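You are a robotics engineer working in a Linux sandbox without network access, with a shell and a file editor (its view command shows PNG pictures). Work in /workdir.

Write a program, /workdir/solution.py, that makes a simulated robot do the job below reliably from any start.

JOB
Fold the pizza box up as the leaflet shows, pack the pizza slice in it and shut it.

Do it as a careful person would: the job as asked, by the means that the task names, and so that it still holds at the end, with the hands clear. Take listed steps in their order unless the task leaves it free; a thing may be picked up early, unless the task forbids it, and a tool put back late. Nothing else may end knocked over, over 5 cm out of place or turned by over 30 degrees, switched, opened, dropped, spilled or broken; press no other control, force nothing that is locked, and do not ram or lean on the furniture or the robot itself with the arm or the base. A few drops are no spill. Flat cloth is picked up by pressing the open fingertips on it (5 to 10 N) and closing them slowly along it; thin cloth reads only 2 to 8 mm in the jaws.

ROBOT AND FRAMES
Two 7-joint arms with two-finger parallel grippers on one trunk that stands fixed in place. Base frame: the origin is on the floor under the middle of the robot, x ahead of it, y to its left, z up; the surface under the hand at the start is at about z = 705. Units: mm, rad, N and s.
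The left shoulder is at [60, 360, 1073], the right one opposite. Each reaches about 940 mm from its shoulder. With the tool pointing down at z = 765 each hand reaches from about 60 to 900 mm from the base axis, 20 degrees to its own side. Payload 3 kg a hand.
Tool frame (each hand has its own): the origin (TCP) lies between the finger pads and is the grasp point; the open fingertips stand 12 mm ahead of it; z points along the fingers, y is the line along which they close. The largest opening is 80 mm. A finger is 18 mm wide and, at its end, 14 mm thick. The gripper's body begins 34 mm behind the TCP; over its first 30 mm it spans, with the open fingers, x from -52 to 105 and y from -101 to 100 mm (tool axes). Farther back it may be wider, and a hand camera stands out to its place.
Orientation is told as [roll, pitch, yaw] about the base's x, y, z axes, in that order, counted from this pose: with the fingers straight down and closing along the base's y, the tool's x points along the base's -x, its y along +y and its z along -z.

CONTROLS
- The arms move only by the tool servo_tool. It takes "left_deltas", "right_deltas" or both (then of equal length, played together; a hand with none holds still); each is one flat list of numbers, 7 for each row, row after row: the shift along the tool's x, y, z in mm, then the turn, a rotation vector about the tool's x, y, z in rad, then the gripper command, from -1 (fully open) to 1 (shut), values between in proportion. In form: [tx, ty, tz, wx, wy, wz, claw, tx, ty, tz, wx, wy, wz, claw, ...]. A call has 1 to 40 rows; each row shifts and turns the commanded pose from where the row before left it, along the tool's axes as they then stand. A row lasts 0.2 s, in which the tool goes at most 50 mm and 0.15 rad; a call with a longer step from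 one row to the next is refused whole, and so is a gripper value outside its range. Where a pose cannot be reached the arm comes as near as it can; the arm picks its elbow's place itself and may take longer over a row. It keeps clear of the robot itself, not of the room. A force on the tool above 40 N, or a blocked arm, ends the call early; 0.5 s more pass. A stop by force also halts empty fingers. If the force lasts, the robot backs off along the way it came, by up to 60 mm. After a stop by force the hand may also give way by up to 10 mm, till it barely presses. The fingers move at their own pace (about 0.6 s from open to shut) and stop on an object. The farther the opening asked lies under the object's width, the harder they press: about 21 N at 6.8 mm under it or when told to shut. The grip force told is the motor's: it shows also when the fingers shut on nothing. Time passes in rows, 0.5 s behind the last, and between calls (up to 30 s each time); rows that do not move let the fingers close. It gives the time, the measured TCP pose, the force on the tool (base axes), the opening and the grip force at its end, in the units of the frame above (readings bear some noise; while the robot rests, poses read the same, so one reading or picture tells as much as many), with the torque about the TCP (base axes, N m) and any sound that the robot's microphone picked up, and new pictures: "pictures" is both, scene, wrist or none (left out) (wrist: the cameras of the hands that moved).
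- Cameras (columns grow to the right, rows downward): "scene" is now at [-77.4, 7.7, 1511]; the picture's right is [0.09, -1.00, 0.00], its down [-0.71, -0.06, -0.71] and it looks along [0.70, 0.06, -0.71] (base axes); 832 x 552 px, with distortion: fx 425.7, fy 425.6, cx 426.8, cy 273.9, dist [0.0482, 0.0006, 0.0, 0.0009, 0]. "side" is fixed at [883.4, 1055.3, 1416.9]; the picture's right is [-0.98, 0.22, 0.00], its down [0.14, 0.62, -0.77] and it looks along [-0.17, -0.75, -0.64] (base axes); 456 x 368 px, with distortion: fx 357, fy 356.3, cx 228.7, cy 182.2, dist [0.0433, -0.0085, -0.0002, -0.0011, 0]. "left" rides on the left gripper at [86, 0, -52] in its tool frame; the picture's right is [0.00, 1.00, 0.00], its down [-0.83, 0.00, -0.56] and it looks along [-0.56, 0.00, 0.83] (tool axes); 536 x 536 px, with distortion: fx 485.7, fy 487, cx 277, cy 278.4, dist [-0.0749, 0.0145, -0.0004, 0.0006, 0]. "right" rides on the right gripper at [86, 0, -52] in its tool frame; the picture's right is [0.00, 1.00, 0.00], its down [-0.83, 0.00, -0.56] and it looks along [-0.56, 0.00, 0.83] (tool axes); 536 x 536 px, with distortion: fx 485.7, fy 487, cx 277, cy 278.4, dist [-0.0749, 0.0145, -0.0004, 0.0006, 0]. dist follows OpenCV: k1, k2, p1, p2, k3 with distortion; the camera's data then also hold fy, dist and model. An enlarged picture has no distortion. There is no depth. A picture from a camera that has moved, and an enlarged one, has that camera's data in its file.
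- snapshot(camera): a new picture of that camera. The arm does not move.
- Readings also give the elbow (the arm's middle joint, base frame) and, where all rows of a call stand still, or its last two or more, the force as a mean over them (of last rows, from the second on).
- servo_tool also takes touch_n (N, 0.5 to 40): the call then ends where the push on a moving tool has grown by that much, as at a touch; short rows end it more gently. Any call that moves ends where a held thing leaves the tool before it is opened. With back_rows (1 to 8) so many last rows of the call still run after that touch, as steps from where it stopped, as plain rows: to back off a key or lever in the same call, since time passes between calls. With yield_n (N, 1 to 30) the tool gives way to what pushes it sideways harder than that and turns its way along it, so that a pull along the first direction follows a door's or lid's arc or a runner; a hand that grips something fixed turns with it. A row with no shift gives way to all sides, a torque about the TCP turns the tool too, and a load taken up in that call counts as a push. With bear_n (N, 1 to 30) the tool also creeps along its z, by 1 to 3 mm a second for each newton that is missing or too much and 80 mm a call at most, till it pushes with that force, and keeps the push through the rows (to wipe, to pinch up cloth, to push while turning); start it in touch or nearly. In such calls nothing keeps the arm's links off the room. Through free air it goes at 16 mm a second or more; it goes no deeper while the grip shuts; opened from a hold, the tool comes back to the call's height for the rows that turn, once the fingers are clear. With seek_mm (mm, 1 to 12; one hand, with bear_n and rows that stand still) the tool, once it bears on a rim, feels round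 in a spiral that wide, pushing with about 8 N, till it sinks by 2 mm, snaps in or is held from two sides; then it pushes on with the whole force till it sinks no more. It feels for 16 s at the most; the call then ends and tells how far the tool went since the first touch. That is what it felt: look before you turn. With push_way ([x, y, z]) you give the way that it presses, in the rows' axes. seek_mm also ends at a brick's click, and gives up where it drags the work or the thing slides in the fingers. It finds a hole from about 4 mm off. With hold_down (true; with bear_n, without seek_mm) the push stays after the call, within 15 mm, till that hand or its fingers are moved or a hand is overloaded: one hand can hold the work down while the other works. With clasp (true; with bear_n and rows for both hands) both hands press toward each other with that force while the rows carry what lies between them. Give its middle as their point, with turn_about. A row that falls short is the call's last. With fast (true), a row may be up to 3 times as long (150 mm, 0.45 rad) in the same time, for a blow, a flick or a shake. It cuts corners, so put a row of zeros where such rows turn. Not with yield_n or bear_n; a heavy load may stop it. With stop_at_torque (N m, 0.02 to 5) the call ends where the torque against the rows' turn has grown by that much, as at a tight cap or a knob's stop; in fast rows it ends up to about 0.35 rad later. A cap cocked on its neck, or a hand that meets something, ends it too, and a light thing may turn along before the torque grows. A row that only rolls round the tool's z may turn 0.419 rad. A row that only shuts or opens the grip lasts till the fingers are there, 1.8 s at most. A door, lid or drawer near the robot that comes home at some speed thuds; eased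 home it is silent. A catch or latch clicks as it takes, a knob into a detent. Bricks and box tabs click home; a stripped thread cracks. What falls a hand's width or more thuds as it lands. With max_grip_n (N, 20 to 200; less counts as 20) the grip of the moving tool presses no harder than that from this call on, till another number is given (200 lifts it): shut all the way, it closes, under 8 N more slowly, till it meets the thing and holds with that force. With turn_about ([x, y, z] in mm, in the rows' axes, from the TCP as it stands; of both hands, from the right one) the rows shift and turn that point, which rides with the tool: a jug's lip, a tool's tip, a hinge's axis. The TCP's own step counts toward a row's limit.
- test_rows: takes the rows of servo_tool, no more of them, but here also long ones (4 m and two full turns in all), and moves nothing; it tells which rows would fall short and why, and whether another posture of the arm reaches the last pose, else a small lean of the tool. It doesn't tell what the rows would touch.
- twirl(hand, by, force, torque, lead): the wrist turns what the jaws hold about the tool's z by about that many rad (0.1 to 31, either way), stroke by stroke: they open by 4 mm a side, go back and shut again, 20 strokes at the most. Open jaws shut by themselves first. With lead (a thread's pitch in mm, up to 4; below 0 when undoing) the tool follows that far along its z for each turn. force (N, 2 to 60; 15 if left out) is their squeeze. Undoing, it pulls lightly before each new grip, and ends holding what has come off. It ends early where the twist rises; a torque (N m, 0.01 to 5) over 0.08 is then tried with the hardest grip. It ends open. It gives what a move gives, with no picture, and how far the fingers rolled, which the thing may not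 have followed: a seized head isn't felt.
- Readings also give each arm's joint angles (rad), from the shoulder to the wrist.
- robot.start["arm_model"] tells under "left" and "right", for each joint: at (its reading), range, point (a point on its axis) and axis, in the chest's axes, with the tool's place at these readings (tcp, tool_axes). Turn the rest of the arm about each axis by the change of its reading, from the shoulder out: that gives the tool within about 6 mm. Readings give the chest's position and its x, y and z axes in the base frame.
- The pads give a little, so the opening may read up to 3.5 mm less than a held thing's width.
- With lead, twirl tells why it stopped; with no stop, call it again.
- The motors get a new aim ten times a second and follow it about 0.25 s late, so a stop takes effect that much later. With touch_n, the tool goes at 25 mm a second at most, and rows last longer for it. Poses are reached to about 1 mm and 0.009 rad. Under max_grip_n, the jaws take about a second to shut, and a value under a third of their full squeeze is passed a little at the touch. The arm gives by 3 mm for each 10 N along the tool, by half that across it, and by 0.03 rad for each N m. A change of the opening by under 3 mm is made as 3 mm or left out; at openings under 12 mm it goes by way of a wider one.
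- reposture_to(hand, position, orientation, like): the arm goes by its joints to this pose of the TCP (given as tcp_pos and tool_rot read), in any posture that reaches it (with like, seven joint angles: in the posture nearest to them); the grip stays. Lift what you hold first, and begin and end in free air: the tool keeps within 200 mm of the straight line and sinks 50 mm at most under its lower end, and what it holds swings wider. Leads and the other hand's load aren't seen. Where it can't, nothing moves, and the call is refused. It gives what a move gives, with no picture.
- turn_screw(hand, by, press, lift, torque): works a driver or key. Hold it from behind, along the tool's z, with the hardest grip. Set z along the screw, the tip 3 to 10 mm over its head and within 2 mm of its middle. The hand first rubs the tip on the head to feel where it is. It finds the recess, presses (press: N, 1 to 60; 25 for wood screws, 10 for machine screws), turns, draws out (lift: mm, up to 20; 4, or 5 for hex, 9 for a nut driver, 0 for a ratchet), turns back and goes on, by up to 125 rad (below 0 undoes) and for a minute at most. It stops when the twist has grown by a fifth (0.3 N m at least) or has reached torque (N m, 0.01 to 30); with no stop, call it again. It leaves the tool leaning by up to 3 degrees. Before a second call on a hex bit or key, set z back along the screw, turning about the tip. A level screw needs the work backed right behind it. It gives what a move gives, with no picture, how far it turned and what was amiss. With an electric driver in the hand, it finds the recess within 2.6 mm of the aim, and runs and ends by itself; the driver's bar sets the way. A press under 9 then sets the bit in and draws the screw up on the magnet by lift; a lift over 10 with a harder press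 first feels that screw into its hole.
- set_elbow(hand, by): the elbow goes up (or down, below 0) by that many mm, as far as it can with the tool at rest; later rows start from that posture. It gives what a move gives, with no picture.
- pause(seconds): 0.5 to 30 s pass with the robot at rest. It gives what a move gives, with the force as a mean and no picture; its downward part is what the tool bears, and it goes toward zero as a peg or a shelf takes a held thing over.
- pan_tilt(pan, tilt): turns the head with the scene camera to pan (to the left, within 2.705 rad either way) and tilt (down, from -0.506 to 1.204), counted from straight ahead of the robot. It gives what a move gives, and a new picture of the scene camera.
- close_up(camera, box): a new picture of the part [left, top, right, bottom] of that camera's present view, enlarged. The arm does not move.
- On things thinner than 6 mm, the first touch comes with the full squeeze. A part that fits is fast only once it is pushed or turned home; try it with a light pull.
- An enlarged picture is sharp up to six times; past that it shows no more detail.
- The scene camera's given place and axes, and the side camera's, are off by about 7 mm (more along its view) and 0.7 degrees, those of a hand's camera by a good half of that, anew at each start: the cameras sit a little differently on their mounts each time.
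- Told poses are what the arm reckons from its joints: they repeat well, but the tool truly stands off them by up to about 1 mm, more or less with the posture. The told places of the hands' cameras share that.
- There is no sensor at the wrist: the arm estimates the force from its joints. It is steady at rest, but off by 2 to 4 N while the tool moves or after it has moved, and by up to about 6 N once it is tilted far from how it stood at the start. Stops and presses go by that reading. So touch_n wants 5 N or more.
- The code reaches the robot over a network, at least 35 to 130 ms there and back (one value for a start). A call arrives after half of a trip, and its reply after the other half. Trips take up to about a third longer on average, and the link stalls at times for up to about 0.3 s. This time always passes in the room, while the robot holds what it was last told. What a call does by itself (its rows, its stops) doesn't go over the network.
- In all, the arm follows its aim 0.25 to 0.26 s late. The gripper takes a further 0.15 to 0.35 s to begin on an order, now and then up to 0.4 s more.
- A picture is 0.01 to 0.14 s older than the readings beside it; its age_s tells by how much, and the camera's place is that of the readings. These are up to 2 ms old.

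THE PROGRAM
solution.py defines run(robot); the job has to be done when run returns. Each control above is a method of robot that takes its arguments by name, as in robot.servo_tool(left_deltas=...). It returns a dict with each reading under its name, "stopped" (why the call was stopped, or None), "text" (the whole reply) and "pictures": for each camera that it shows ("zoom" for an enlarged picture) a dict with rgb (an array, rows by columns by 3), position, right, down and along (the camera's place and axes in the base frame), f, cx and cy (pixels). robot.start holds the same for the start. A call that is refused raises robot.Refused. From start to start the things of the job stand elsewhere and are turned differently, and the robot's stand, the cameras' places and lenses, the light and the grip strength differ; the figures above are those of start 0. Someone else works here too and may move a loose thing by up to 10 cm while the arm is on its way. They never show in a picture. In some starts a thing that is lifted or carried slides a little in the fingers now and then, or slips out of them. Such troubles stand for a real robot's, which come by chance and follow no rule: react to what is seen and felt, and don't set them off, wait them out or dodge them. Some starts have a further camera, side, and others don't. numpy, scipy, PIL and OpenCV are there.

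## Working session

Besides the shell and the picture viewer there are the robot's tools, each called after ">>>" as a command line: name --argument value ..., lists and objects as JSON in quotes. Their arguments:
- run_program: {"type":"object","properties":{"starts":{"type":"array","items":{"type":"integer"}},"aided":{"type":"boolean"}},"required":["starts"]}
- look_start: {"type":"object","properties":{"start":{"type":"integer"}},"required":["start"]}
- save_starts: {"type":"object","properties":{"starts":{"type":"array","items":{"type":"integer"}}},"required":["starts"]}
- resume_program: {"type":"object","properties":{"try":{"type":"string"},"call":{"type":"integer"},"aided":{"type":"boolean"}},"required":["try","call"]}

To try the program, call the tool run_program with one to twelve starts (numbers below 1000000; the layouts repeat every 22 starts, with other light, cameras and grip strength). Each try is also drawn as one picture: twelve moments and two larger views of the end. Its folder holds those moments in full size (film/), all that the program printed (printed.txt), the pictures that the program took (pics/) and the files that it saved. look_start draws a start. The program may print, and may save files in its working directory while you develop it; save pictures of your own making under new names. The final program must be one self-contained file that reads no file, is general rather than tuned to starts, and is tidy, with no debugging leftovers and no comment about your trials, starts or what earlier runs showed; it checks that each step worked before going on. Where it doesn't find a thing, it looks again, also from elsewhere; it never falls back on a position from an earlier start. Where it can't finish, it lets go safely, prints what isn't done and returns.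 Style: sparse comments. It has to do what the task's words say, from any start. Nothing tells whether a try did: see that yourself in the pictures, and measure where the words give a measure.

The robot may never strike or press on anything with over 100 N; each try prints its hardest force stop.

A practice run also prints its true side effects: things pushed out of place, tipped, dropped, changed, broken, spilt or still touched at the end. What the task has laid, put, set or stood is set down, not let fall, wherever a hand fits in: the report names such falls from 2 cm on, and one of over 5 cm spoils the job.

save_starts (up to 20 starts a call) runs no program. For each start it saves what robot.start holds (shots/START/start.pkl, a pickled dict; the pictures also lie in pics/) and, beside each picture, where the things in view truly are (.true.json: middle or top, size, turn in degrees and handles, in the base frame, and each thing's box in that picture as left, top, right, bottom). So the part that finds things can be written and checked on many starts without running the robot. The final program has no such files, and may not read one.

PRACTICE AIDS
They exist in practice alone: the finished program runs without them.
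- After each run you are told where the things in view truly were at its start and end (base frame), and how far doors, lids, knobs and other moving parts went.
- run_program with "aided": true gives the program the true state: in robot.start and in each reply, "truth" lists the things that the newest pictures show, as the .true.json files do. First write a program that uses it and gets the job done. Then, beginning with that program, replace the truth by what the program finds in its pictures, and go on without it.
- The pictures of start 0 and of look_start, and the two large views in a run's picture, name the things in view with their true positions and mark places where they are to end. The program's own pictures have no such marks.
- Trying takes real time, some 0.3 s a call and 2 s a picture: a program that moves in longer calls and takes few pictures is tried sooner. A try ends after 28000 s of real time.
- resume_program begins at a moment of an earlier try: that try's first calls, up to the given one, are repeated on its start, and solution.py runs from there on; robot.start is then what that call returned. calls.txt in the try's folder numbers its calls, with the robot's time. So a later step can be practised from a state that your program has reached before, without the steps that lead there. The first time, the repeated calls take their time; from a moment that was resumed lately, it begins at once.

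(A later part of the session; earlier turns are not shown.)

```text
truly, at the end (base frame, mm): pizza box middle [605.0, 88.0, 706.0], turned 5.0 degrees; pizza box inside top [604.0, 90.0, 708.0], turned 5.0 degrees; pizza box wall top middle [611.0, 17.0, 766.0], turned to 85.7 degrees (shut 90.0, open 0.0); pizza box front wall middle [612.0, 14.0, 736.0], turned to 89.5 degrees (shut 90.0, open 0.0); pizza box lid flap middle [611.0, 26.0, 740.0], turned to 87.7 degrees (shut 90.0, open 0.0); pizza box inner wall middle [611.0, 21.0, 737.0], turned to 93.6 degrees (shut 90.0, open 0.0); pizza plate middle [687.0, -125.0, 714.0], turned -88.0 degrees; pizza box back wall middle [597.0, 163.0, 736.0], turned to 88.2 degrees (shut 90.0, open 0.0); pizza box lid middle [604.0, 95.0, 765.0], turned to 92.2 degrees (shut 90.0, open 0.0); pizza box left back ear middle [551.0, 154.0, 736.0], turned to 89.5 degrees (shut 90.0, open 0.0); pizza box left lid wing middle [534.0, 85.0, 743.0], turned to 92.5 degrees (shut 90.0, open 0.0); pizza box right lid wing middle [674.0, 98.0, 743.0], turned to 93.9 degrees (shut 90.0, open 0.0); pizza box left side middle [528.0, 81.0, 736.0], turned to 89.3 degrees (shut 90.0, open 0.0); pizza box right side middle [681.0, 95.0, 736.0], turned to 89.3 degrees (shut 90.0, open 0.0); coffee mill drawer middle [818.0, -420.0, 737.0], slid to 0.0 (shut 0.0, open 75.0); coffee mill middle [840.0, -420.0, 788.0], turned -90.0 degrees
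truly, parts that move: pizza box left lid wing turns from 90 (shut) to 0 (open) degrees: 0 at the start, 0 to 159.6 on the way, 92.5 at the end; pizza box left back ear turns from 90 (shut) to 0 (open) degrees: 0 at the start, -27.8 to 147.6 on the way, 89.5 at the end; pizza box lid turns from 90 (shut) to 0 (open) degrees: 0 at the start, -0.9 to 92.2 on the way, 92.2 at the end; pizza box lid flap turns from 90 (shut) to 0 (open) degrees: 0 at the start, 0 to 115 on the way, 87.7 at the end; pizza box back wall turns from 90 (shut) to 0 (open) degrees: -0 at the start, -2.3 to 90.4 on the way, 88.2 at the end; pizza box left side turns from 90 (shut) to 0 (open) degrees: -0 at the start, -0.1 to 148.4 on the way, 89.3 at the end; pizza box inner wall turns from 90 (shut) to 0 (open) degrees: -0 at the start, -0 to 128.9 on the way, 93.6 at the end; pizza box right lid wing turns from 90 (shut) to 0 (open) degrees: 0 at the start, 0 to 158.9 on the way, 93.9 at the end
The box is folded, packed and shut.

start 265: the program ran to its end; ended at 858 s after 380 calls; force stops 0; side effects: none; picture: runs/089_start265/film.png
truly, at the start (base frame, mm): pizza box middle [662.0, 131.0, 706.0], turned -8.0 degrees; pizza slice middle [669.0, -164.0, 726.0], turned -97.0 degrees; pizza box inside top [662.0, 133.0, 708.0], turned -8.0 degrees; pizza plate middle [674.0, -165.0, 714.0], turned -97.0 degrees; pizza box inner wall middle [639.0, -37.0, 706.0], turned to -0.0 degrees (shut 90.0, open 0.0); pizza box wall top middle [644.0, -4.0, 706.0], turned to -0.0 degrees (shut 90.0, open 0.0); pizza box left back ear middle [570.0, 244.0, 706.0], turned to 0.0 degrees (shut 90.0, open 0.0); pizza box left front ear middle [544.0, 46.0, 706.0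], turned to -0.0 degrees (shut 90.0, open 0.0); pizza box front wall middle [648.0, 28.0, 706.0], turned to -0.0 degrees (shut 90.0, open 0.0); pizza box left side middle [557.0, 145.0, 706.0], turned to -0.0 degrees (shut 90.0, open 0.0); pizza box left lid wing middle [596.0, 347.0, 706.0], turned to 0.0 degrees (shut 90.0, open 0.0); pizza box right front ear middle [754.0, 18.0, 706.0], turned to -0.0 degrees (shut 90.0, open 0.0); pizza box back wall middle [676.0, 234.0, 706.0], turned to -0.0 degrees (shut 90.0, open 0.0); pizza box lid middle [689.0, 332.0, 706.0], turned to 0.0 degrees (shut 90.0, open 0.0); pizza box right side middle [767.0, 117.0, 706.0], turned to -0.0 degrees (shut 90.0, open 0.0); pizza box lid flap middle [701.0, 424.0, 706.0], turned to 0.0 degrees (shut 90.0, open 0.0)
truly, at the end (base frame, mm): pizza box middle [590.0, 78.0, 706.0], turned 6.0 degrees; pizza box wall top middle [597.0, 8.0, 766.0], turned to 89.5 degrees (shut 90.0, open 0.0); pizza box front wall middle [598.0, 4.0, 736.0], turned to 89.5 degrees (shut 90.0, open 0.0); pizza box inner wall middle [597.0, 11.0, 736.0], turned to 89.8 degrees (shut 90.0, open 0.0); pizza box lid flap middle [596.0, 16.0, 737.0], turned to 86.2 degrees (shut 90.0, open 0.0); pizza box left front ear middle [550.0, 3.0, 736.0], turned to 89.6 degrees (shut 90.0, open 0.0); pizza box right front ear middle [644.0, 12.0, 736.0], turned to 89.6 degrees (shut 90.0, open 0.0); pizza plate middle [674.0, -165.0, 714.0], turned -97.0 degrees; pizza box back wall middle [583.0, 153.0, 736.0], turned to 88.0 degrees (shut 90.0, open 0.0); pizza box right back ear middle [630.0, 154.0, 736.0], turned to 89.5 degrees (shut 90.0, open 0.0); pizza box left back ear middle [536.0, 144.0, 736.0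], turned to 89.5 degrees (shut 90.0, open 0.0); pizza box lid middle [590.0, 85.0, 763.0], turned to 93.7 degrees (shut 90.0, open 0.0); pizza box left lid wing middle [519.0, 75.0, 741.0], turned to 92.4 degrees (shut 90.0, open 0.0); pizza box right lid wing middle [660.0, 90.0, 741.0], turned to 94.0 degrees (shut 90.0, open 0.0); pizza box left side middle [514.0, 71.0, 736.0], turned to 89.6 degrees (shut 90.0, open 0.0); pizza box right side middle [667.0, 86.0, 736.0], turned to 89.6 degrees (shut 90.0, open 0.0)
truly, parts that move: pizza box inner wall turns from 90 (shut) to 0 (open) degrees: -0 at the start, -0 to 104.2 on the way, 89.8 at the end; pizza box wall top turns from 90 (shut) to 0 (open) degrees: -0 at the start, -0.2 to 111.8 on the way, 89.5 at the end; pizza box left back ear turns from 90 (shut) to 0 (open) degrees: 0 at the start, -27.8 to 147.3 on the way, 89.5 at the end; pizza box left front ear turns from 90 (shut) to 0 (open) degrees: -0 at the start, -27.8 to 145.4 on the way, 89.6 at the end; pizza box front wall turns from 90 (shut) to 0 (open) degrees: -0 at the start, -2.3 to 90.5 on the way, 89.5 at the end; pizza box left side turns from 90 (shut) to 0 (open) degrees: -0 at the start, -0 to 148.3 on the way, 89.6 at the end; pizza box left lid wing turns from 90 (shut) to 0 (open) degrees: 0 at the start, 0 to 159.3 on the way, 92.4 at the end; pizza box right front ear turns from 90 (shut) to 0 (open) degrees: -0 at the start, -27.6 to 144.1 on the way, 89.6 at the end
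The box is folded, packed and shut.

start 266: the program ran to its end; ended at 883 s after 388 calls; force stops 0; side effects: none; picture: runs/089_start266/film.png
truly, at the start (base frame, mm): pizza box middle [626.0, 179.0, 706.0], turned 21.0 degrees; pizza slice middle [673.0, -182.0, 726.0], turned -92.0 degrees; pizza box inside top [625.0, 180.0, 708.0], turned 21.0 degrees; pizza plate middle [677.0, -182.0, 714.0], turned -92.0 degrees; pizza box left back ear middle [491.0, 235.0, 706.0], turned to 0.0 degrees (shut 90.0, open 0.0); pizza box left side middle [526.0, 141.0, 706.0], turned to -0.0 degrees (shut 90.0, open 0.0); pizza box left lid wing middle [465.0, 338.0, 706.0], turned to 0.0 degrees (shut 90.0, open 0.0); pizza box back wall middle [589.0, 276.0, 706.0], turned to -0.0 degrees (shut 90.0, open 0.0); pizza box inner wall middle [686.0, 21.0, 706.0], turned to -0.0 degrees (shut 90.0, open 0.0); pizza box left front ear middle [562.0, 48.0, 706.0], turned to -0.0 degrees (shut 90.0, open 0.0); pizza box wall top middle [674.0, 51.0, 706.0], turned to -0.0 degrees (shut 90.0, open 0.0); pizza box lid middle [554.0, 368.0, 706.0], turned to 0.0 degrees (shut 90.0, open 0.0); pizza box front wall middle [663.0, 82.0, 706.0], turned to -0.0 degrees (shut 90.0, open 0.0); pizza box right back ear middle [689.0, 310.0, 706.0], turned to 0.0 degrees (shut 90.0, open 0.0); pizza box lid flap middle [521.0, 456.0, 706.0], turned to 0.0 degrees (shut 90.0, open 0.0); pizza box right side middle [725.0, 217.0, 706.0], turned to -0.0 degrees (shut 90.0, open 0.0)
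truly, at the end (base frame, mm): pizza box middle [589.0, 78.0, 706.0], turned 4.0 degrees; pizza box wall top middle [594.0, 7.0, 765.0], turned to 91.2 degrees (shut 90.0, open 0.0); pizza box front wall middle [595.0, 4.0, 736.0], turned to 89.5 degrees (shut 90.0, open 0.0); pizza box inner wall middle [594.0, 11.0, 736.0], turned to 88.1 degrees (shut 90.0, open 0.0); pizza box lid flap middle [594.0, 15.0, 737.0], turned to 86.5 degrees (shut 90.0, open 0.0); pizza plate middle [677.0, -182.0, 714.0], turned -92.0 degrees; pizza box back wall middle [583.0, 153.0, 736.0], turned to 88.2 degrees (shut 90.0, open 0.0); pizza box left back ear middle [536.0, 145.0, 736.0], turned to 89.5 degrees (shut 90.0, open 0.0); pizza box lid middle [588.0, 85.0, 763.0], turned to 93.4 degrees (shut 90.0, open 0.0); pizza box right lid wing middle [659.0, 87.0, 741.0], turned to 94.3 degrees (shut 90.0, open 0.0); pizza box left lid wing middle [518.0, 76.0, 741.0], turned to 92.5 degrees (shut 90.0, open 0.0); pizza box right side middle [665.0, 84.0, 736.0], turned to 89.5 degrees (shut 90.0, open 0.0); pizza box left side middle [512.0, 72.0, 736.0], turned to 89.5 degrees (shut 90.0, open 0.0)
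truly, parts that move: pizza box left back ear turns from 90 (shut) to 0 (open) degrees: 0 at the start, -31 to 148.1 on the way, 89.5 at the end; pizza box left side turns from 90 (shut) to 0 (open) degrees: -0 at the start, -0.1 to 149.2 on the way, 89.5 at the end; pizza box left lid wing turns from 90 (shut) to 0 (open) degrees: 0 at the start, 0 to 161.5 on the way, 92.5 at the end; pizza box back wall turns from 90 (shut) to 0 (open) degrees: -0 at the start, -1.7 to 90.4 on the way, 88.2 at the end; pizza box inner wall turns from 90 (shut) to 0 (open) degrees: -0 at the start, -2.6 to 109.1 on the way, 88.1 at the end; pizza box left front ear turns from 90 (shut) to 0 (open) degrees: -0 at the start, -30.5 to 145.2 on the way, 89.6 at the end; pizza box wall top turns from 90 (shut) to 0 (open) degrees: -0 at the start, -0.2 to 124.8 on the way, 91.2 at the end; pizza box lid turns from 90 (shut) to 0 (open) degrees: 0 at the start, -0.8 to 93.4 on the way, 93.4 at the end
The box is folded, packed and shut.

start 267: the program ran to its end; ended at 901 s after 392 calls; force stops 0; side effects: none; picture: runs/089_start267/film.png
truly, at the start (base frame, mm): pizza box middle [635.0, 185.0, 706.0], turned -18.0 degrees; pizza slice middle [632.0, -128.0, 726.0], turned -89.0 degrees; pizza box inside top [636.0, 186.0, 708.0], turned -18.0 degrees; pizza plate middle [637.0, -128.0, 714.0], turned -89.0 degrees; pizza box inner wall middle [584.0, 23.0, 706.0], turned to -0.0 degrees (shut 90.0, open 0.0); pizza box left back ear middle [565.0, 312.0, 706.0], turned to 0.0 degrees (shut 90.0, open 0.0); pizza box left side middle [534.0, 217.0, 706.0], turned to -0.0 degrees (shut 90.0, open 0.0); pizza box wall top middle [594.0, 54.0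, 706.0], turned to -0.0 degrees (shut 90.0, open 0.0); pizza box back wall middle [667.0, 283.0, 706.0], turned to -0.0 degrees (shut 90.0, open 0.0); pizza box left front ear middle [504.0, 121.0, 706.0], turned to -0.0 degrees (shut 90.0, open 0.0); pizza box left lid wing middle [608.0, 409.0, 706.0], turned to 0.0 degrees (shut 90.0, open 0.0); pizza box front wall middle [604.0, 86.0, 706.0], turned to -0.0 degrees (shut 90.0, open 0.0); pizza box right front ear middle [706.0, 57.0, 706.0], turned to -0.0 degrees (shut 90.0, open 0.0); pizza box lid middle [697.0, 377.0, 706.0], turned to 0.0 degrees (shut 90.0, open 0.0); pizza box right back ear middle [767.0, 248.0, 706.0], turned to 0.0 degrees (shut 90.0, open 0.0); pizza box right side middle [736.0, 152.0, 706.0], turned to -0.0 degrees (shut 90.0, open 0.0)
truly, at the end (base frame, mm): pizza box middle [579.0, 101.0, 706.0], turned 4.0 degrees; pizza slice middle [580.0, 102.0, 724.0], turned -86.0 degrees; pizza box inside top [579.0, 103.0, 708.0], turned 4.0 degrees; pizza box wall top middle [584.0, 30.0, 766.0], turned to 85.8 degrees (shut 90.0, open 0.0); pizza box front wall middle [584.0, 27.0, 736.0], turned to 89.5 degrees (shut 90.0, open 0.0); pizza box lid flap middle [583.0, 39.0, 740.0], turned to 87.8 degrees (shut 90.0, open 0.0); pizza box inner wall middle [583.0, 34.0, 737.0], turned to 93.5 degrees (shut 90.0, open 0.0); pizza plate middle [637.0, -128.0, 714.0], turned -89.0 degrees; pizza box right front ear middle [631.0, 34.0, 736.0], turned to 89.6 degrees (shut 90.0, open 0.0); pizza box left front ear middle [536.0, 27.0, 736.0], turned to 89.6 degrees (shut 90.0, open 0.0); pizza box back wall middle [574.0, 176.0, 736.0], turned to 88.0 degrees (shut 90.0, open 0.0); pizza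 box lid middle [578.0, 108.0, 765.0], turned to 92.1 degrees (shut 90.0, open 0.0); pizza box right back ear middle [621.0, 175.0, 736.0], turned to 89.5 degrees (shut 90.0, open 0.0); pizza box left back ear middle [527.0, 169.0, 736.0], turned to 89.5 degrees (shut 90.0, open 0.0); pizza box right lid wing middle [648.0, 110.0, 743.0], turned to 95.2 degrees (shut 90.0, open 0.0); pizza box left lid wing middle [508.0, 100.0, 743.0], turned to 92.3 degrees (shut 90.0, open 0.0)
truly, parts that move: pizza box inner wall turns from 90 (shut) to 0 (open) degrees: -0 at the start, -0 to 129.5 on the way, 93.5 at the end; pizza box left back ear turns from 90 (shut) to 0 (open) degrees: 0 at the start, -27.9 to 148.2 on the way, 89.5 at the end; pizza box left side turns from 90 (shut) to 0 (open) degrees: -0 at the start, -1.1 to 148.4 on the way, 89.3 at the end; pizza box wall top turns from 90 (shut) to 0 (open) degrees: -0 at the start, -0.2 to 88.2 on the way, 85.8 at the end; pizza box back wall turns from 90 (shut) to 0 (open) degrees: -0 at the start, -3.1 to 90.4 on the way, 88 at the end; pizza box left front ear turns from 90 (shut) to 0 (open) degrees: -0 at the start, -27.8 to 144.7 on the way, 89.6 at the end; pizza box left lid wing turns from 90 (shut) to 0 (open) degrees: 0 at the start, 0 to 161 on the way, 92.3 at the end; pizza box front wall turns from 90 (shut) to 0 (open) degrees: -0 at the start, -2.8 to 90.5 on the way, 89.5 at the end
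The box is folded, packed and shut.
```

```bash
cd /workdir; cat dev/m3.py; python3 dev/m3.py 089; for d in runs/089_start*; do echo $d: $(cat $d/printed.txt | tr '\n' '|' | cut -c1-300); done
```

```text
import sys,glob
from PIL import Image, ImageDraw
ds=sorted(glob.glob(f'runs/{sys.argv[1]}_start*')); S=262; n=6
W=Image.new('RGB',(n*S,-(-len(ds)//n)*2*S))
for i,d in enumerate(ds):
    for j,h in enumerate(('right','left')):
        f=sorted(glob.glob(f'{d}/pics/*_{h}.png'))[-1]
        im=Image.open(f).convert('RGB').crop((90,90,460,460)).resize((S,S),Image.LANCZOS); ImageDraw.Draw(im).text((5,5),d[9:]+' '+f.split('/')[-1][:-4],fill=(0,255,255)); W.paste(im,(i%n*S,(i//n*2+j)*S))
W.save('/tmp/c.png')
runs/089_start256: The box is folded, packed and shut.|
runs/089_start257: The box is folded, packed and shut.|
runs/089_start258: The box is folded, packed and shut.|
runs/089_start259: The box is folded, packed and shut.|
runs/089_start260: The box is folded, packed and shut.|
runs/089_start261: The box is folded, packed and shut.|
runs/089_start262: The box is folded, packed and shut.|
runs/089_start263: The box is folded, packed and shut.|
runs/089_start264: The box is folded, packed and shut.|
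runs/089_start265: The box is folded, packed and shut.|
runs/089_start266: The box is folded, packed and shut.|
runs/089_start267: The box is folded, packed and shut.|
```

View /tmp/c.png

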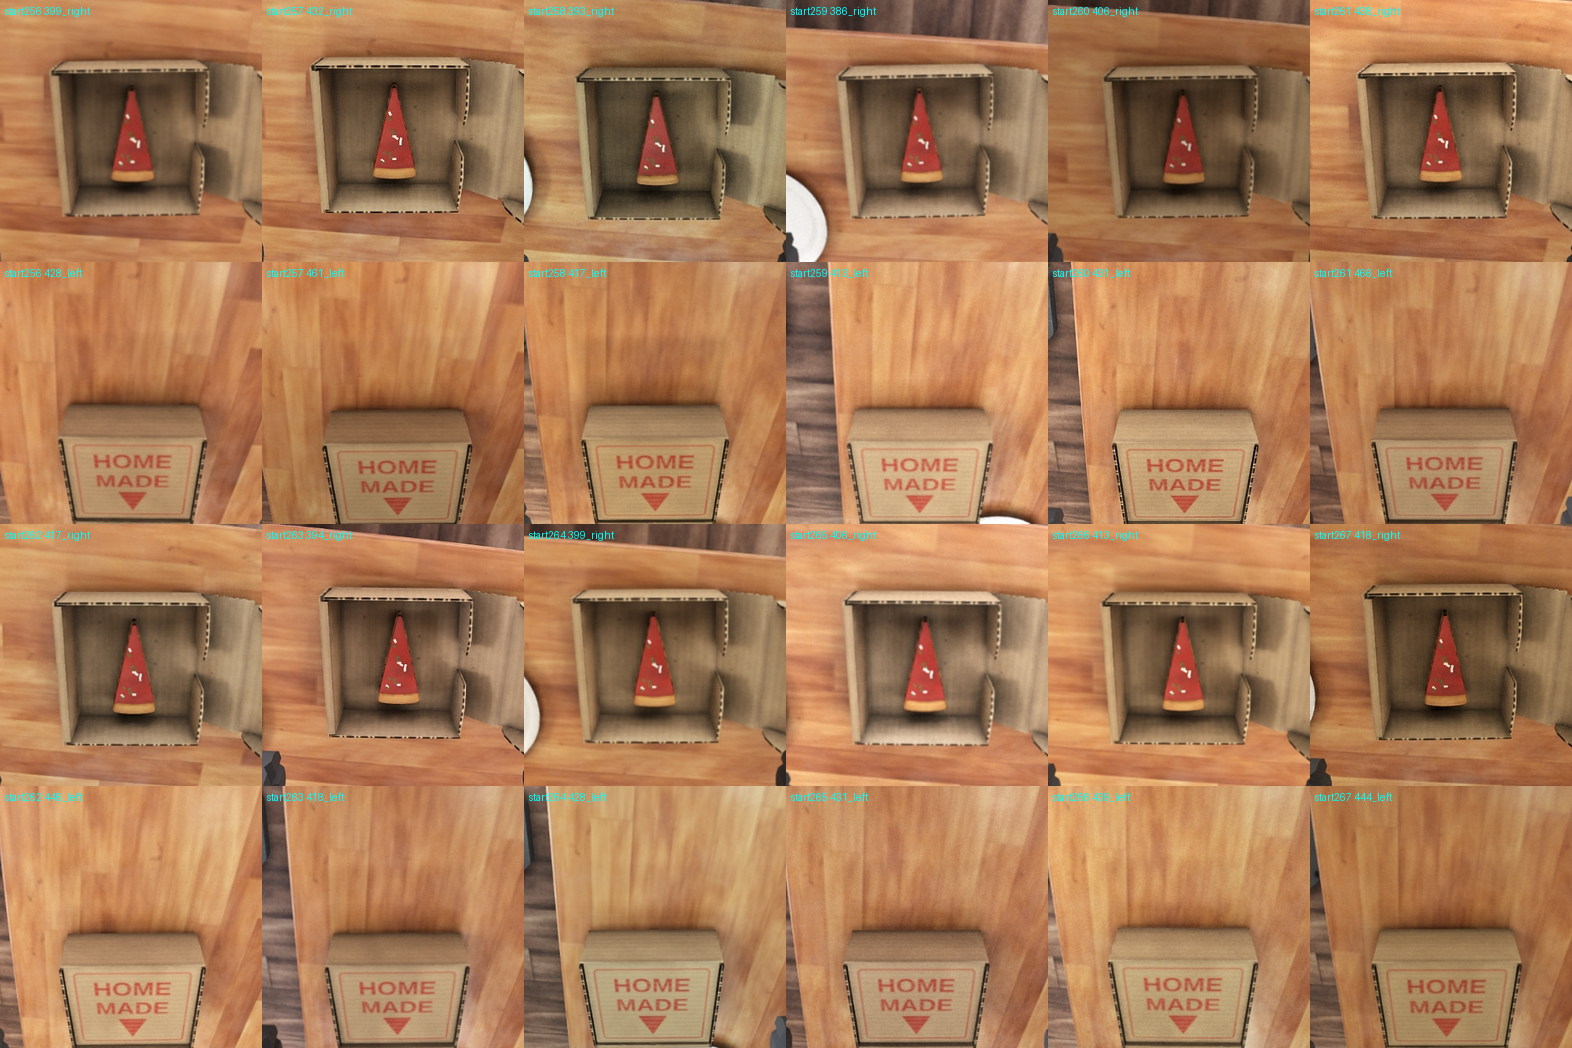

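```bash
cd /workdir; sed -n 1,420p solution.py
```

```text
"""Fold the pizza box as the leaflet shows, pack the slice in it and shut it.

Box frame: origin under the middle of the bottom, u across the box (away from the robot),
v toward the lid, z up from the table. Lengths in mm, angles in degrees.
"""
from typing import NamedTuple

import cv2
import numpy as np
from scipy.ndimage import map_coordinates
from scipy.optimize import least_squares
from scipy.spatial.transform import Rotation

TABLE = 705.0
HANDS = ('left', 'right')
OTHER = {'left': 'right', 'right': 'left'}
SHOULDER = {'left': np.array([60.0, 360.0]), 'right': np.array([60.0, -360.0])}
DOWN = np.diag([-1.0, 1.0, -1.0])
U, V, Z = np.eye(3)
PLATE_RADIUS, PLATE_FLOOR = 85, 5
SLICE_TOP, SAUCE_OFFSET, SAUCE_AREA = 30, 5.5, 2060


class Trouble(Exception):
    """A step did not come out as it should."""


def vec(*x):
    return np.array(x, float)


def sin(a):
    return np.sin(np.radians(a))


def cos(a):
    return np.cos(np.radians(a))


def turn(*w):
    return Rotation.from_rotvec(w, degrees=True).as_matrix()


def ori(yaw, lean_u=0, lean_v=0):
    """Fingers down and turned by yaw, then the wrist leaned toward +u and +v."""
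    return turn(-lean_v, lean_u, 0) @ turn(0, 0, yaw) @ DOWN


def frame(pose):
    """Axes and origin of a thing that lies on the table at (x, y, yaw)."""
    return turn(0, 0, pose[2]), vec(pose[0], pose[1], TABLE)


# ---------------------------------------------------------------- the blank

def both_halves(half):
    return half + [(-u, v) for u, v in half[::-1]]


def blank_panels():
    """name: (parent, point on the crease, way from the crease to the free edge, outline)"""
    panels = {
        'base': (None, None, None, both_halves([(76.5, -74.1), (76.5, 74.1)])),
        'front': ('base', (0, -74.1), (0, -1), both_halves([(76.5, -133), (76.5, -74.1)])),
        'top': ('front', (0, -133), (0, -1), both_halves([(73.7, -140), (73.7, -133)])),
        'inner': ('top', (0, -140), (0, -1), both_halves(
            [(22.5, -197.5), (24.5, -200), (54, -200), (56, -197.5), (70, -197.5), (73.7, -140)])),
        'back': ('base', (0, 74.1), (0, 1), both_halves([(76.5, 74.1), (76.5, 133)])),
        'lid': ('back', (0, 133), (0, 1), both_halves([(72, 133), (72, 271)])),
        'flap': ('lid', (0, 271), (0, 1), both_halves([(67, 271), (56, 320.5)]))}
    side = [(76.5, -70.7), (135.8, -70.7), (135.8, 70.7), (76.5, 70.7)]
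    ear = [(79, 70.7), (134, 70.7), (134, 111), (124.5, 130.3), (79, 130.3)]
    wing = [(72, 138.5), (80, 140), (90.5, 145.5), (101, 156.5), (112, 173.5), (122.5, 193), (122.5, 244),
            (72, 264)]
    for name, k in (('near', -1), ('far', 1)):
        panels[name] = ('base', (k * 76.5, 0), (k, 0), [(k * u, v) for u, v in side])
        panels[name + '_wing'] = ('lid', (k * 72, 202), (k, 0), [(k * u, v) for u, v in wing])
        for end, j in (('_front', -1), ('_back', 1)):
            panels[name + end] = (name, (k * 106, j * 70.7), (0, j), [(k * u, j * v) for u, v in ear])
    return panels


PANELS = blank_panels()


def placed(name, folds):
    """Rotation and shift that take a panel from the flat blank to its folded place."""
    parent, hinge, way, _ = PANELS[name]
    if parent is None:
        return np.eye(3), np.zeros(3)
    R, t = placed(parent, folds)
    hinge = vec(*hinge, 1.5)
    Q = turn(*np.cross(vec(*way, 0), Z) * folds.get(name, 0))
    return R @ Q, t + R @ (hinge - Q @ hinge)


def family(names):
    """These panels and all that hang on them."""
    children = [name for name, panel in PANELS.items() if panel[0] in names]
    return set(names) | (family(children) if children else set())

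# ---------------------------------------------------------------- seeing

class View:
    """A wrist picture without distortion; mount is the camera's offset from its told place."""

    def __init__(self, picture, hand, mount=np.zeros(6)):
        f, fy = picture['f'], picture.get('fy', picture['f'])
        self.K = np.array([[f, 0, picture['cx']], [0, fy, picture['cy']], [0, 0, 1.0]])
        self.rgb = cv2.undistort(np.ascontiguousarray(picture['rgb']), self.K,
                                 np.array(picture.get('dist', np.zeros(5)), float)).astype(np.float32)
        self.axes = np.array([picture[k] for k in ('right', 'down', 'along')], float).T
        self.place = np.array(picture['position'], float)
        self.hand, self.mount = hand, mount
        self.odd = None
        rows, cols = self.rgb.shape[:2]
        self.free = np.zeros((rows, cols), np.uint8)
        self.free[6:-6, 6:-6] = 1
        self.free[int(0.77 * rows):, :int(0.21 * cols)] = 0
        self.free[int(0.77 * rows):, int(0.82 * cols):] = 0

    def learn(self, pose, folds, share=None):
        """Rate how far each pixel's hue is from the card's at the same brightness.

        The card is taken to be the yellowest share, in percent, of what lies in its silhouette at pose."""
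        share = share or (40 if folds['lid'] > 50 else 80)  # the lid's outside is printed in red
        rgb = cv2.GaussianBlur(self.rgb, (0, 0), 0.8)
        light = np.log(rgb + 8)
        shade, hue = light[..., 1], -np.diff(light)
        burnt = np.clip((rgb[..., 0] - 240) / 12, 0, 1)  # where red is clipped, only green over blue tells
        rank = hue[..., 1] * (1 - burnt) - 1.5 * hue[..., 0]
        inside = cv2.erode(silhouette(self, pose, faces(self, pose, folds)), np.ones((7, 7))) * self.free > 0
        if inside.sum() < 500:
            inside = self.free > 0
        levels, card = np.percentile(shade[inside], (8, 25, 50, 75, 92, 98), method='nearest'), []
        for level in levels:
            band = inside & (np.abs(shade - level) < 0.03)
            card.append(np.median(hue[band][rank[band] >= np.percentile(rank[band], 100 - share)], 0))
        levels = [levels[0] - 0.6, *levels, levels[-1] + 0.6]
        card = np.array([card[0] + (0.06, 0.04), *card, card[-1] - (0.2, 0.1)])
        red, yellow = (hue[..., i] - np.interp(shade, levels, card[:, i]) for i in (0, 1))
        self.odd = np.maximum(red, 0) + np.maximum(-0.6 * yellow, 1.5 * burnt * yellow)

    def eye(self):
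        return self.place + self.axes @ self.mount[:3]

    def project(self, points):
        d = (points - self.eye()) @ (self.axes @ turn(*self.mount[3:])) @ self.K.T
        return d[..., :2] / np.maximum(d[..., 2:], 1)

    def hide(self, points):
        ahead = points[(points - self.place) @ self.axes[:, 2] > 60]
        if len(ahead):
            cv2.fillConvexPoly(self.free, cv2.convexHull(self.polygon(ahead)), 0)

    def polygon(self, points):
        return np.int32(np.clip(self.project(points), -5e3, 5e3).round())

    def sees(self, px):
        return sample(self.free, px, 0) > 0

    def plan(self, height, cell):
        """The picture laid on a level plane, rows along x; also which cells it shows, and their places."""
        gaze = self.axes[:, 2]
        middle = self.eye() + gaze * (TABLE + height - self.eye()[2]) / gaze[2]
        steps = np.arange(-300, 300, cell)
        grid = np.stack(np.meshgrid(steps, steps, [0], indexing='ij'), -1)[:, :, 0] + middle
        px = self.project(grid).astype(np.float32)
        return cv2.remap(self.rgb, px[..., 0], px[..., 1], cv2.INTER_LINEAR), self.sees(px), grid[..., :2]


def sample(image, px, order=1):
    return map_coordinates(image, [px[..., 1], px[..., 0]], order=order, mode='nearest')


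def on_table(pose, points):
    B, o = frame(pose)
    return points @ B.T + o


def faces(view, pose, folds):
    """name: (corners of the face that is turned to the camera, the way through the card from it)"""
    B, o = frame(pose)
    found = {}
    for name, (_, _, _, corners) in PANELS.items():
        R, t = placed(name, folds)
        inner = (B.T @ (view.eye() - o) - t) @ R[:, 2] > 1.5
        found[name] = vec(*[(*c, 3 * inner) for c in corners]) @ R.T + t, R[:, 2] * (1 - 2 * inner)
    return found


def silhouette(view, pose, panels, depths=(0,)):
    mask = np.zeros_like(view.free)
    for corners, through in panels.values():
        for depth in depths:
            cv2.fillPoly(mask, [view.polygon(on_table(pose, corners + depth * through))], 1)
    return mask


def outline(view, pose, folds, only=PANELS):
    """Points of the box's silhouette in the box frame, each with a way along and out of its edge."""
    panels, found = faces(view, pose, folds), []
    for corners, through in (panels[name] for name in only):
        for a, b in zip(corners, np.roll(corners, -1, 0)):
            length = np.linalg.norm(b - a)
            along = (b - a) / length
            out = np.cross(along, through)
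            out *= np.sign(out @ (a - corners.mean(0)))
            cut = 2 * through * (out[2] > 0.8)  # the cut edge of a standing panel shows too
            found += [(a + cut + along * s, along, out) for s in np.arange(3.5, length - 3, 5)]
    edge, mask = np.array(found), silhouette(view, pose, panels)
    px, normal = edge_pixels(view, pose, edge)
    return edge[sample(mask, px + 4 * normal, 0) + sample(mask, px + 8 * normal, 0) == 0]


def edge_pixels(view, pose, edge):
    px, along, out = (view.project(on_table(pose, edge[:, 0] + d)) for d in (0, edge[:, 1], edge[:, 2]))
    normal = (along - px)[:, ::-1] * (1, -1)
    normal /= np.linalg.norm(normal, axis=1)[:, None] + 1e-9
    return px, normal * np.sign(((out - px) * normal).sum(1))[:, None]


def trust(edge):
    """Standing panels count for less: they are in shade, and their angles are less sure."""
    return 0.25 + 0.75 * np.cross(edge[:, 1], edge[:, 2])[:, 2] ** 2


def borne_out(view, px, normal):
    """Whether there is card inside these points of an edge and something else outside."""
    inside, outside = (sample(view.odd, px + s * normal) for s in (-4, 4))
    return (inside < 0.12) & (outside > inside + 0.04)


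def agreement(view, pose, folds, only=PANELS):
    """The share of the visible silhouette that the picture bears out."""
    edge = outline(view, pose, folds, only)
    px, normal = edge_pixels(view, pose, edge)
    weight = trust(edge) * view.sees(px)
    return weight @ borne_out(view, px, normal) / max(weight.sum(), 12)


def matches(view, pose, edge, reach):
    px, normal = edge_pixels(view, pose, edge)
    s = np.arange(-reach - 2, reach + 2.1, 0.5)
    line = sample(view.odd, px[:, None] + s[:, None] * normal[:, None])
    inside, s = line[:, :-8], s[4:-4]
    rise = (line[:, 7:-1] - line[:, 1:-7]) * (inside < 0.25)
    best = (np.minimum(rise, 0.3) + 0.05 * rise - 0.03 * (s / reach) ** 2).argmax(1)
    weight = np.clip(rise, 0, None) ** 2 * (np.abs(s - s[best][:, None]) < 1.6)
    hit = px + normal * ((weight @ s) / (weight.sum(1) + 1e-9))[:, None]
    good = view.sees(px) & (rise[np.arange(len(px)), best] > 0.04)
    return edge[good, 0], hit[good], normal[good], trust(edge[good])


def fit(views, pose, folds, only=PANELS, mounts=None, near=False):
    """Refine the box's pose on its silhouette; with mounts, the cameras' offsets as well."""
    x = np.r_[pose, np.concatenate([mounts[h] for h in HANDS]) if mounts else []]

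    def adopt(x):
        if mounts:
            mounts.update(zip(HANDS, x[3:].reshape(2, 6)))
            for view in views:
                view.mount = mounts[view.hand]

    def misfit(x):
        adopt(x)
        gaps = np.concatenate([((view.project(on_table(x, p)) - hit) * n).sum(1)
                               for view, (p, hit, n, _) in zip(views, pairs)])
        weights = np.concatenate([pair[3] for pair in pairs])
        gaps = np.sign(gaps) * np.sqrt(weights * np.log1p((gaps / soft) ** 2)) * soft
        prior = x[3:] / np.tile([2, 2, 5, 0.25, 0.25, 0.25], 2) if mounts else []
        return np.r_[gaps, (x[:3] - pose) * (0.4 if near else 0.02), prior]

    for view in views:
        view.learn(pose, folds)
    for reach, soft in ((14, 4), (9, 2), (5, 1), (3, 0.7))[2 * near:]:
        pairs = [matches(view, x, outline(view, x, folds, only), reach) for view in views]
        x = least_squares(misfit, x, x_scale='jac', max_nfev=15).x
        adopt(x)
    return x[:3], min(agreement(view, x, folds, only) for view in views)


def search(view, pose, folds, only=PANELS, span=130, twist=35):
    """The best of the poses within span and twist of a guess, refined."""
    steps = np.arange(-span, span + 1, 6.0)
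    shifts = np.stack(np.meshgrid(steps, steps, [0.0]), -1).reshape(-1, 1, 3)
    view.learn(pose, folds, 10)
    odd = cv2.GaussianBlur(np.minimum(view.odd, 0.4), (0, 0), 2.5)
    tops = []
    for yaw in pose[2] + np.arange(-twist, twist + 1, 2.5):
        guess = vec(pose[0], pose[1], yaw)
        edge = outline(view, guess, folds, only)[::2]
        a, b = (view.project(on_table(guess, edge[:, 0] + s * edge[:, 2]) + shifts) for s in (-5, 5))
        inside, outside = sample(odd, a, 0), sample(odd, b, 0)
        score = (np.clip(outside - inside, -0.08, 0.15) * (inside < 0.15) * view.sees(a)).sum(1)
        tops.append((score.max(), guess + shifts[score.argmax(), 0]))
    tops.sort(key=lambda top: -top[0])
    return max((fit([view], guess, folds, only) for _, guess in tops[:2]), key=lambda found: found[1])


def read_angle(view, pose, folds, name, angles):
    """The one of these angles of a panel with which the silhouette takes in most card and least else."""
    card = np.clip(0.06 - view.odd, -0.06, 0.04) * view.free
    masks = (silhouette(view, pose, faces(view, pose, {**folds, name: angle}), (0, 2)) for angle in angles)
    return angles[np.argmax([(card * mask).sum() for mask in masks])]


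def find_slice(view, floor):
    """Middle and heading (tip to crust) of the red-topped wedge that lies at the height floor."""
    rgb, seen, grid = view.plan(floor + SLICE_TOP, 1.0)
    redness = np.log(rgb + 8) @ (1, -2, 1) * seen
    found, misfit = None, 0.38 * SAUCE_AREA
    for least in (0.42, 0.28, 0.18):  # an overexposed picture shows less red
        sauce = cv2.morphologyEx(np.uint8(redness > least), cv2.MORPH_CLOSE, np.ones((3, 3)))
        for contour in cv2.findContours(sauce, cv2.RETR_EXTERNAL, cv2.CHAIN_APPROX_SIMPLE)[0]:
            area, hull = cv2.contourArea(contour), cv2.convexHull(contour)
            if abs(area - SAUCE_AREA) > misfit or area < 0.8 * cv2.contourArea(hull):
                continue
            cells = grid[cv2.fillConvexPoly(np.zeros_like(sauce), hull, 1) > 0]
            middle = cells.mean(0)
            spread, ways = np.linalg.eigh(np.cov(cells.T))
            skew = (((cells - middle) @ ways[:, 1]) ** 3).mean() / spread[1] ** 1.5
            way = ways[:, 1] * -np.sign(skew)
            if 7 < spread[0] ** 0.5 < 12 and 17 < spread[1] ** 0.5 < 25 and abs(skew) > 0.3:
                found = vec(*middle - SAUCE_OFFSET * way, np.degrees(np.arctan2(way[1], way[0])))
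                misfit = abs(area - SAUCE_AREA)
    return found


def find_plate(view, near):
    """Middle of the pale disc at or beside a point."""
    rgb, seen, grid = view.plan(16, 2.0)
    red = np.where(seen, np.clip(np.log(rgb + 8) @ (1, -1, 0), 0.05, 0.35), 0.2)
    radius = 2 * np.hypot(*np.mgrid[-48:49, -48:49])
    outside, inside = (np.abs(radius - r) < 4 for r in (PLATE_RADIUS + 5, PLATE_RADIUS - 5))
    rim = cv2.filter2D(red, -1, outside / outside.sum() - inside / inside.sum())
    rim[np.linalg.norm(grid - near[:2], axis=-1) > 200] = 0
    return grid.reshape(-1, 2)[rim.argmax()] if rim.max() > 0.12 else None


def find_table_edge(view, plate):
    """The x of the last strong line across the picture on the near side of the plate."""
    rgb, seen, grid = view.plan(0, 2.0)
    rows = (seen.sum(1) > 60) & (grid[:, 0, 0] < plate[0] - PLATE_RADIUS - 20)
    if rows.sum() < 20:
        return None
    shade = np.nanmedian(np.where(seen[..., None], np.log(rgb + 8), np.nan)[rows], 1)
    rise = np.abs(shade[4:] - shade[:-4]).sum(1)
    strong = np.flatnonzero(rise > max(0.8, 0.6 * rise.max()))
    return grid[rows, 0, 0][strong[-1]] + 1 if len(strong) else None


# ---------------------------------------------------------------- moving

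TCP, TIP = vec(0, 0, 0), vec(0, 0, 12)
LENS, GAZE = vec(86, 0, -52), vec(-0.56, 0, 0.83)
OPEN = 80


class Aim(NamedTuple):
    """A pose of the TCP, with the opening to ask for and the length of the rows that lead there."""
    place: np.ndarray
    axes: np.ndarray
    gap: float = None
    step: float = 40

    def but(self, up=0, **changes):
        return self._replace(place=self.place + up * Z, **changes)

    def at_least(self, height):
        return self.but(up=max(0, TABLE + height - self.place[2]), step=40)

    def heading(self, hand):
        """The yaw, counted within the range of that arm's wrist."""
        x, y = self.place[:2] - SHOULDER[hand]
        least = np.degrees(np.arctan2(y, x)) - (225 if hand == 'left' else 135)
        z, w = Rotation.from_matrix(self.axes @ DOWN).as_quat()[2:]
        return (np.degrees(2 * np.arctan2(z, w)) - least) % 360 + least


def twist(start, end):
    return Rotation.from_matrix(start.axes.T @ end.axes).as_rotvec()


def elbow_motion(model, joints, hand):
    """How far the elbow is swung outward, and the joint motion that swings it on with the tool at rest."""
    R, t, points, axes = np.eye(3), np.zeros(3), [], []
    for point, axis, change in zip(np.array(model['point']), np.array(model['axis']), joints - model['at']):
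        points.append(R @ point + t)
        axes.append(R @ axis)
        Q = turn(*axis * np.degrees(change))
        R, t = R @ Q, t + R @ (point - Q @ point)
    points, axes = np.array(points), np.array(axes)
    line, elbow = points[4] - points[0], points[3] - points[0]
    line *= (-1 if hand == 'left' else 1) / np.linalg.norm(line)
    motion = np.linalg.svd(np.c_[np.cross(points, axes) / 300, axes].T)[2][-1]
    shift = motion[:3] @ np.cross(axes[:3], points[3] - points[:3])
    outward = np.cross(line, Z)
    swivel = np.degrees(np.arctan2(elbow @ outward, elbow @ np.cross(outward, line)))
    return swivel, motion * np.sign(shift @ np.cross(line, elbow))


class Rig:
    """Leads the hands along lists of aims, given in the frame of the box."""

    def __init__(self, robot):
        self.robot, self.now = robot, robot.start
        self.pose = None
        self.aim = {hand: self.measured(hand).but(gap=min(self.gap(hand), OPEN)) for hand in HANDS}
        self.strained = set()
        self.swivel = {'left': 36, 'right': 14}
        self.clicks = 0

    def measured(self, hand):
        R = Rotation.from_euler('xyz', self.now[hand + '_tool_rot']).as_matrix() @ DOWN
        return Aim(vec(*self.now[hand + '_tcp_pos']), R)

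    def sync(self, hand):
        self.aim[hand] = self.measured(hand).but(gap=self.aim[hand].gap)
```

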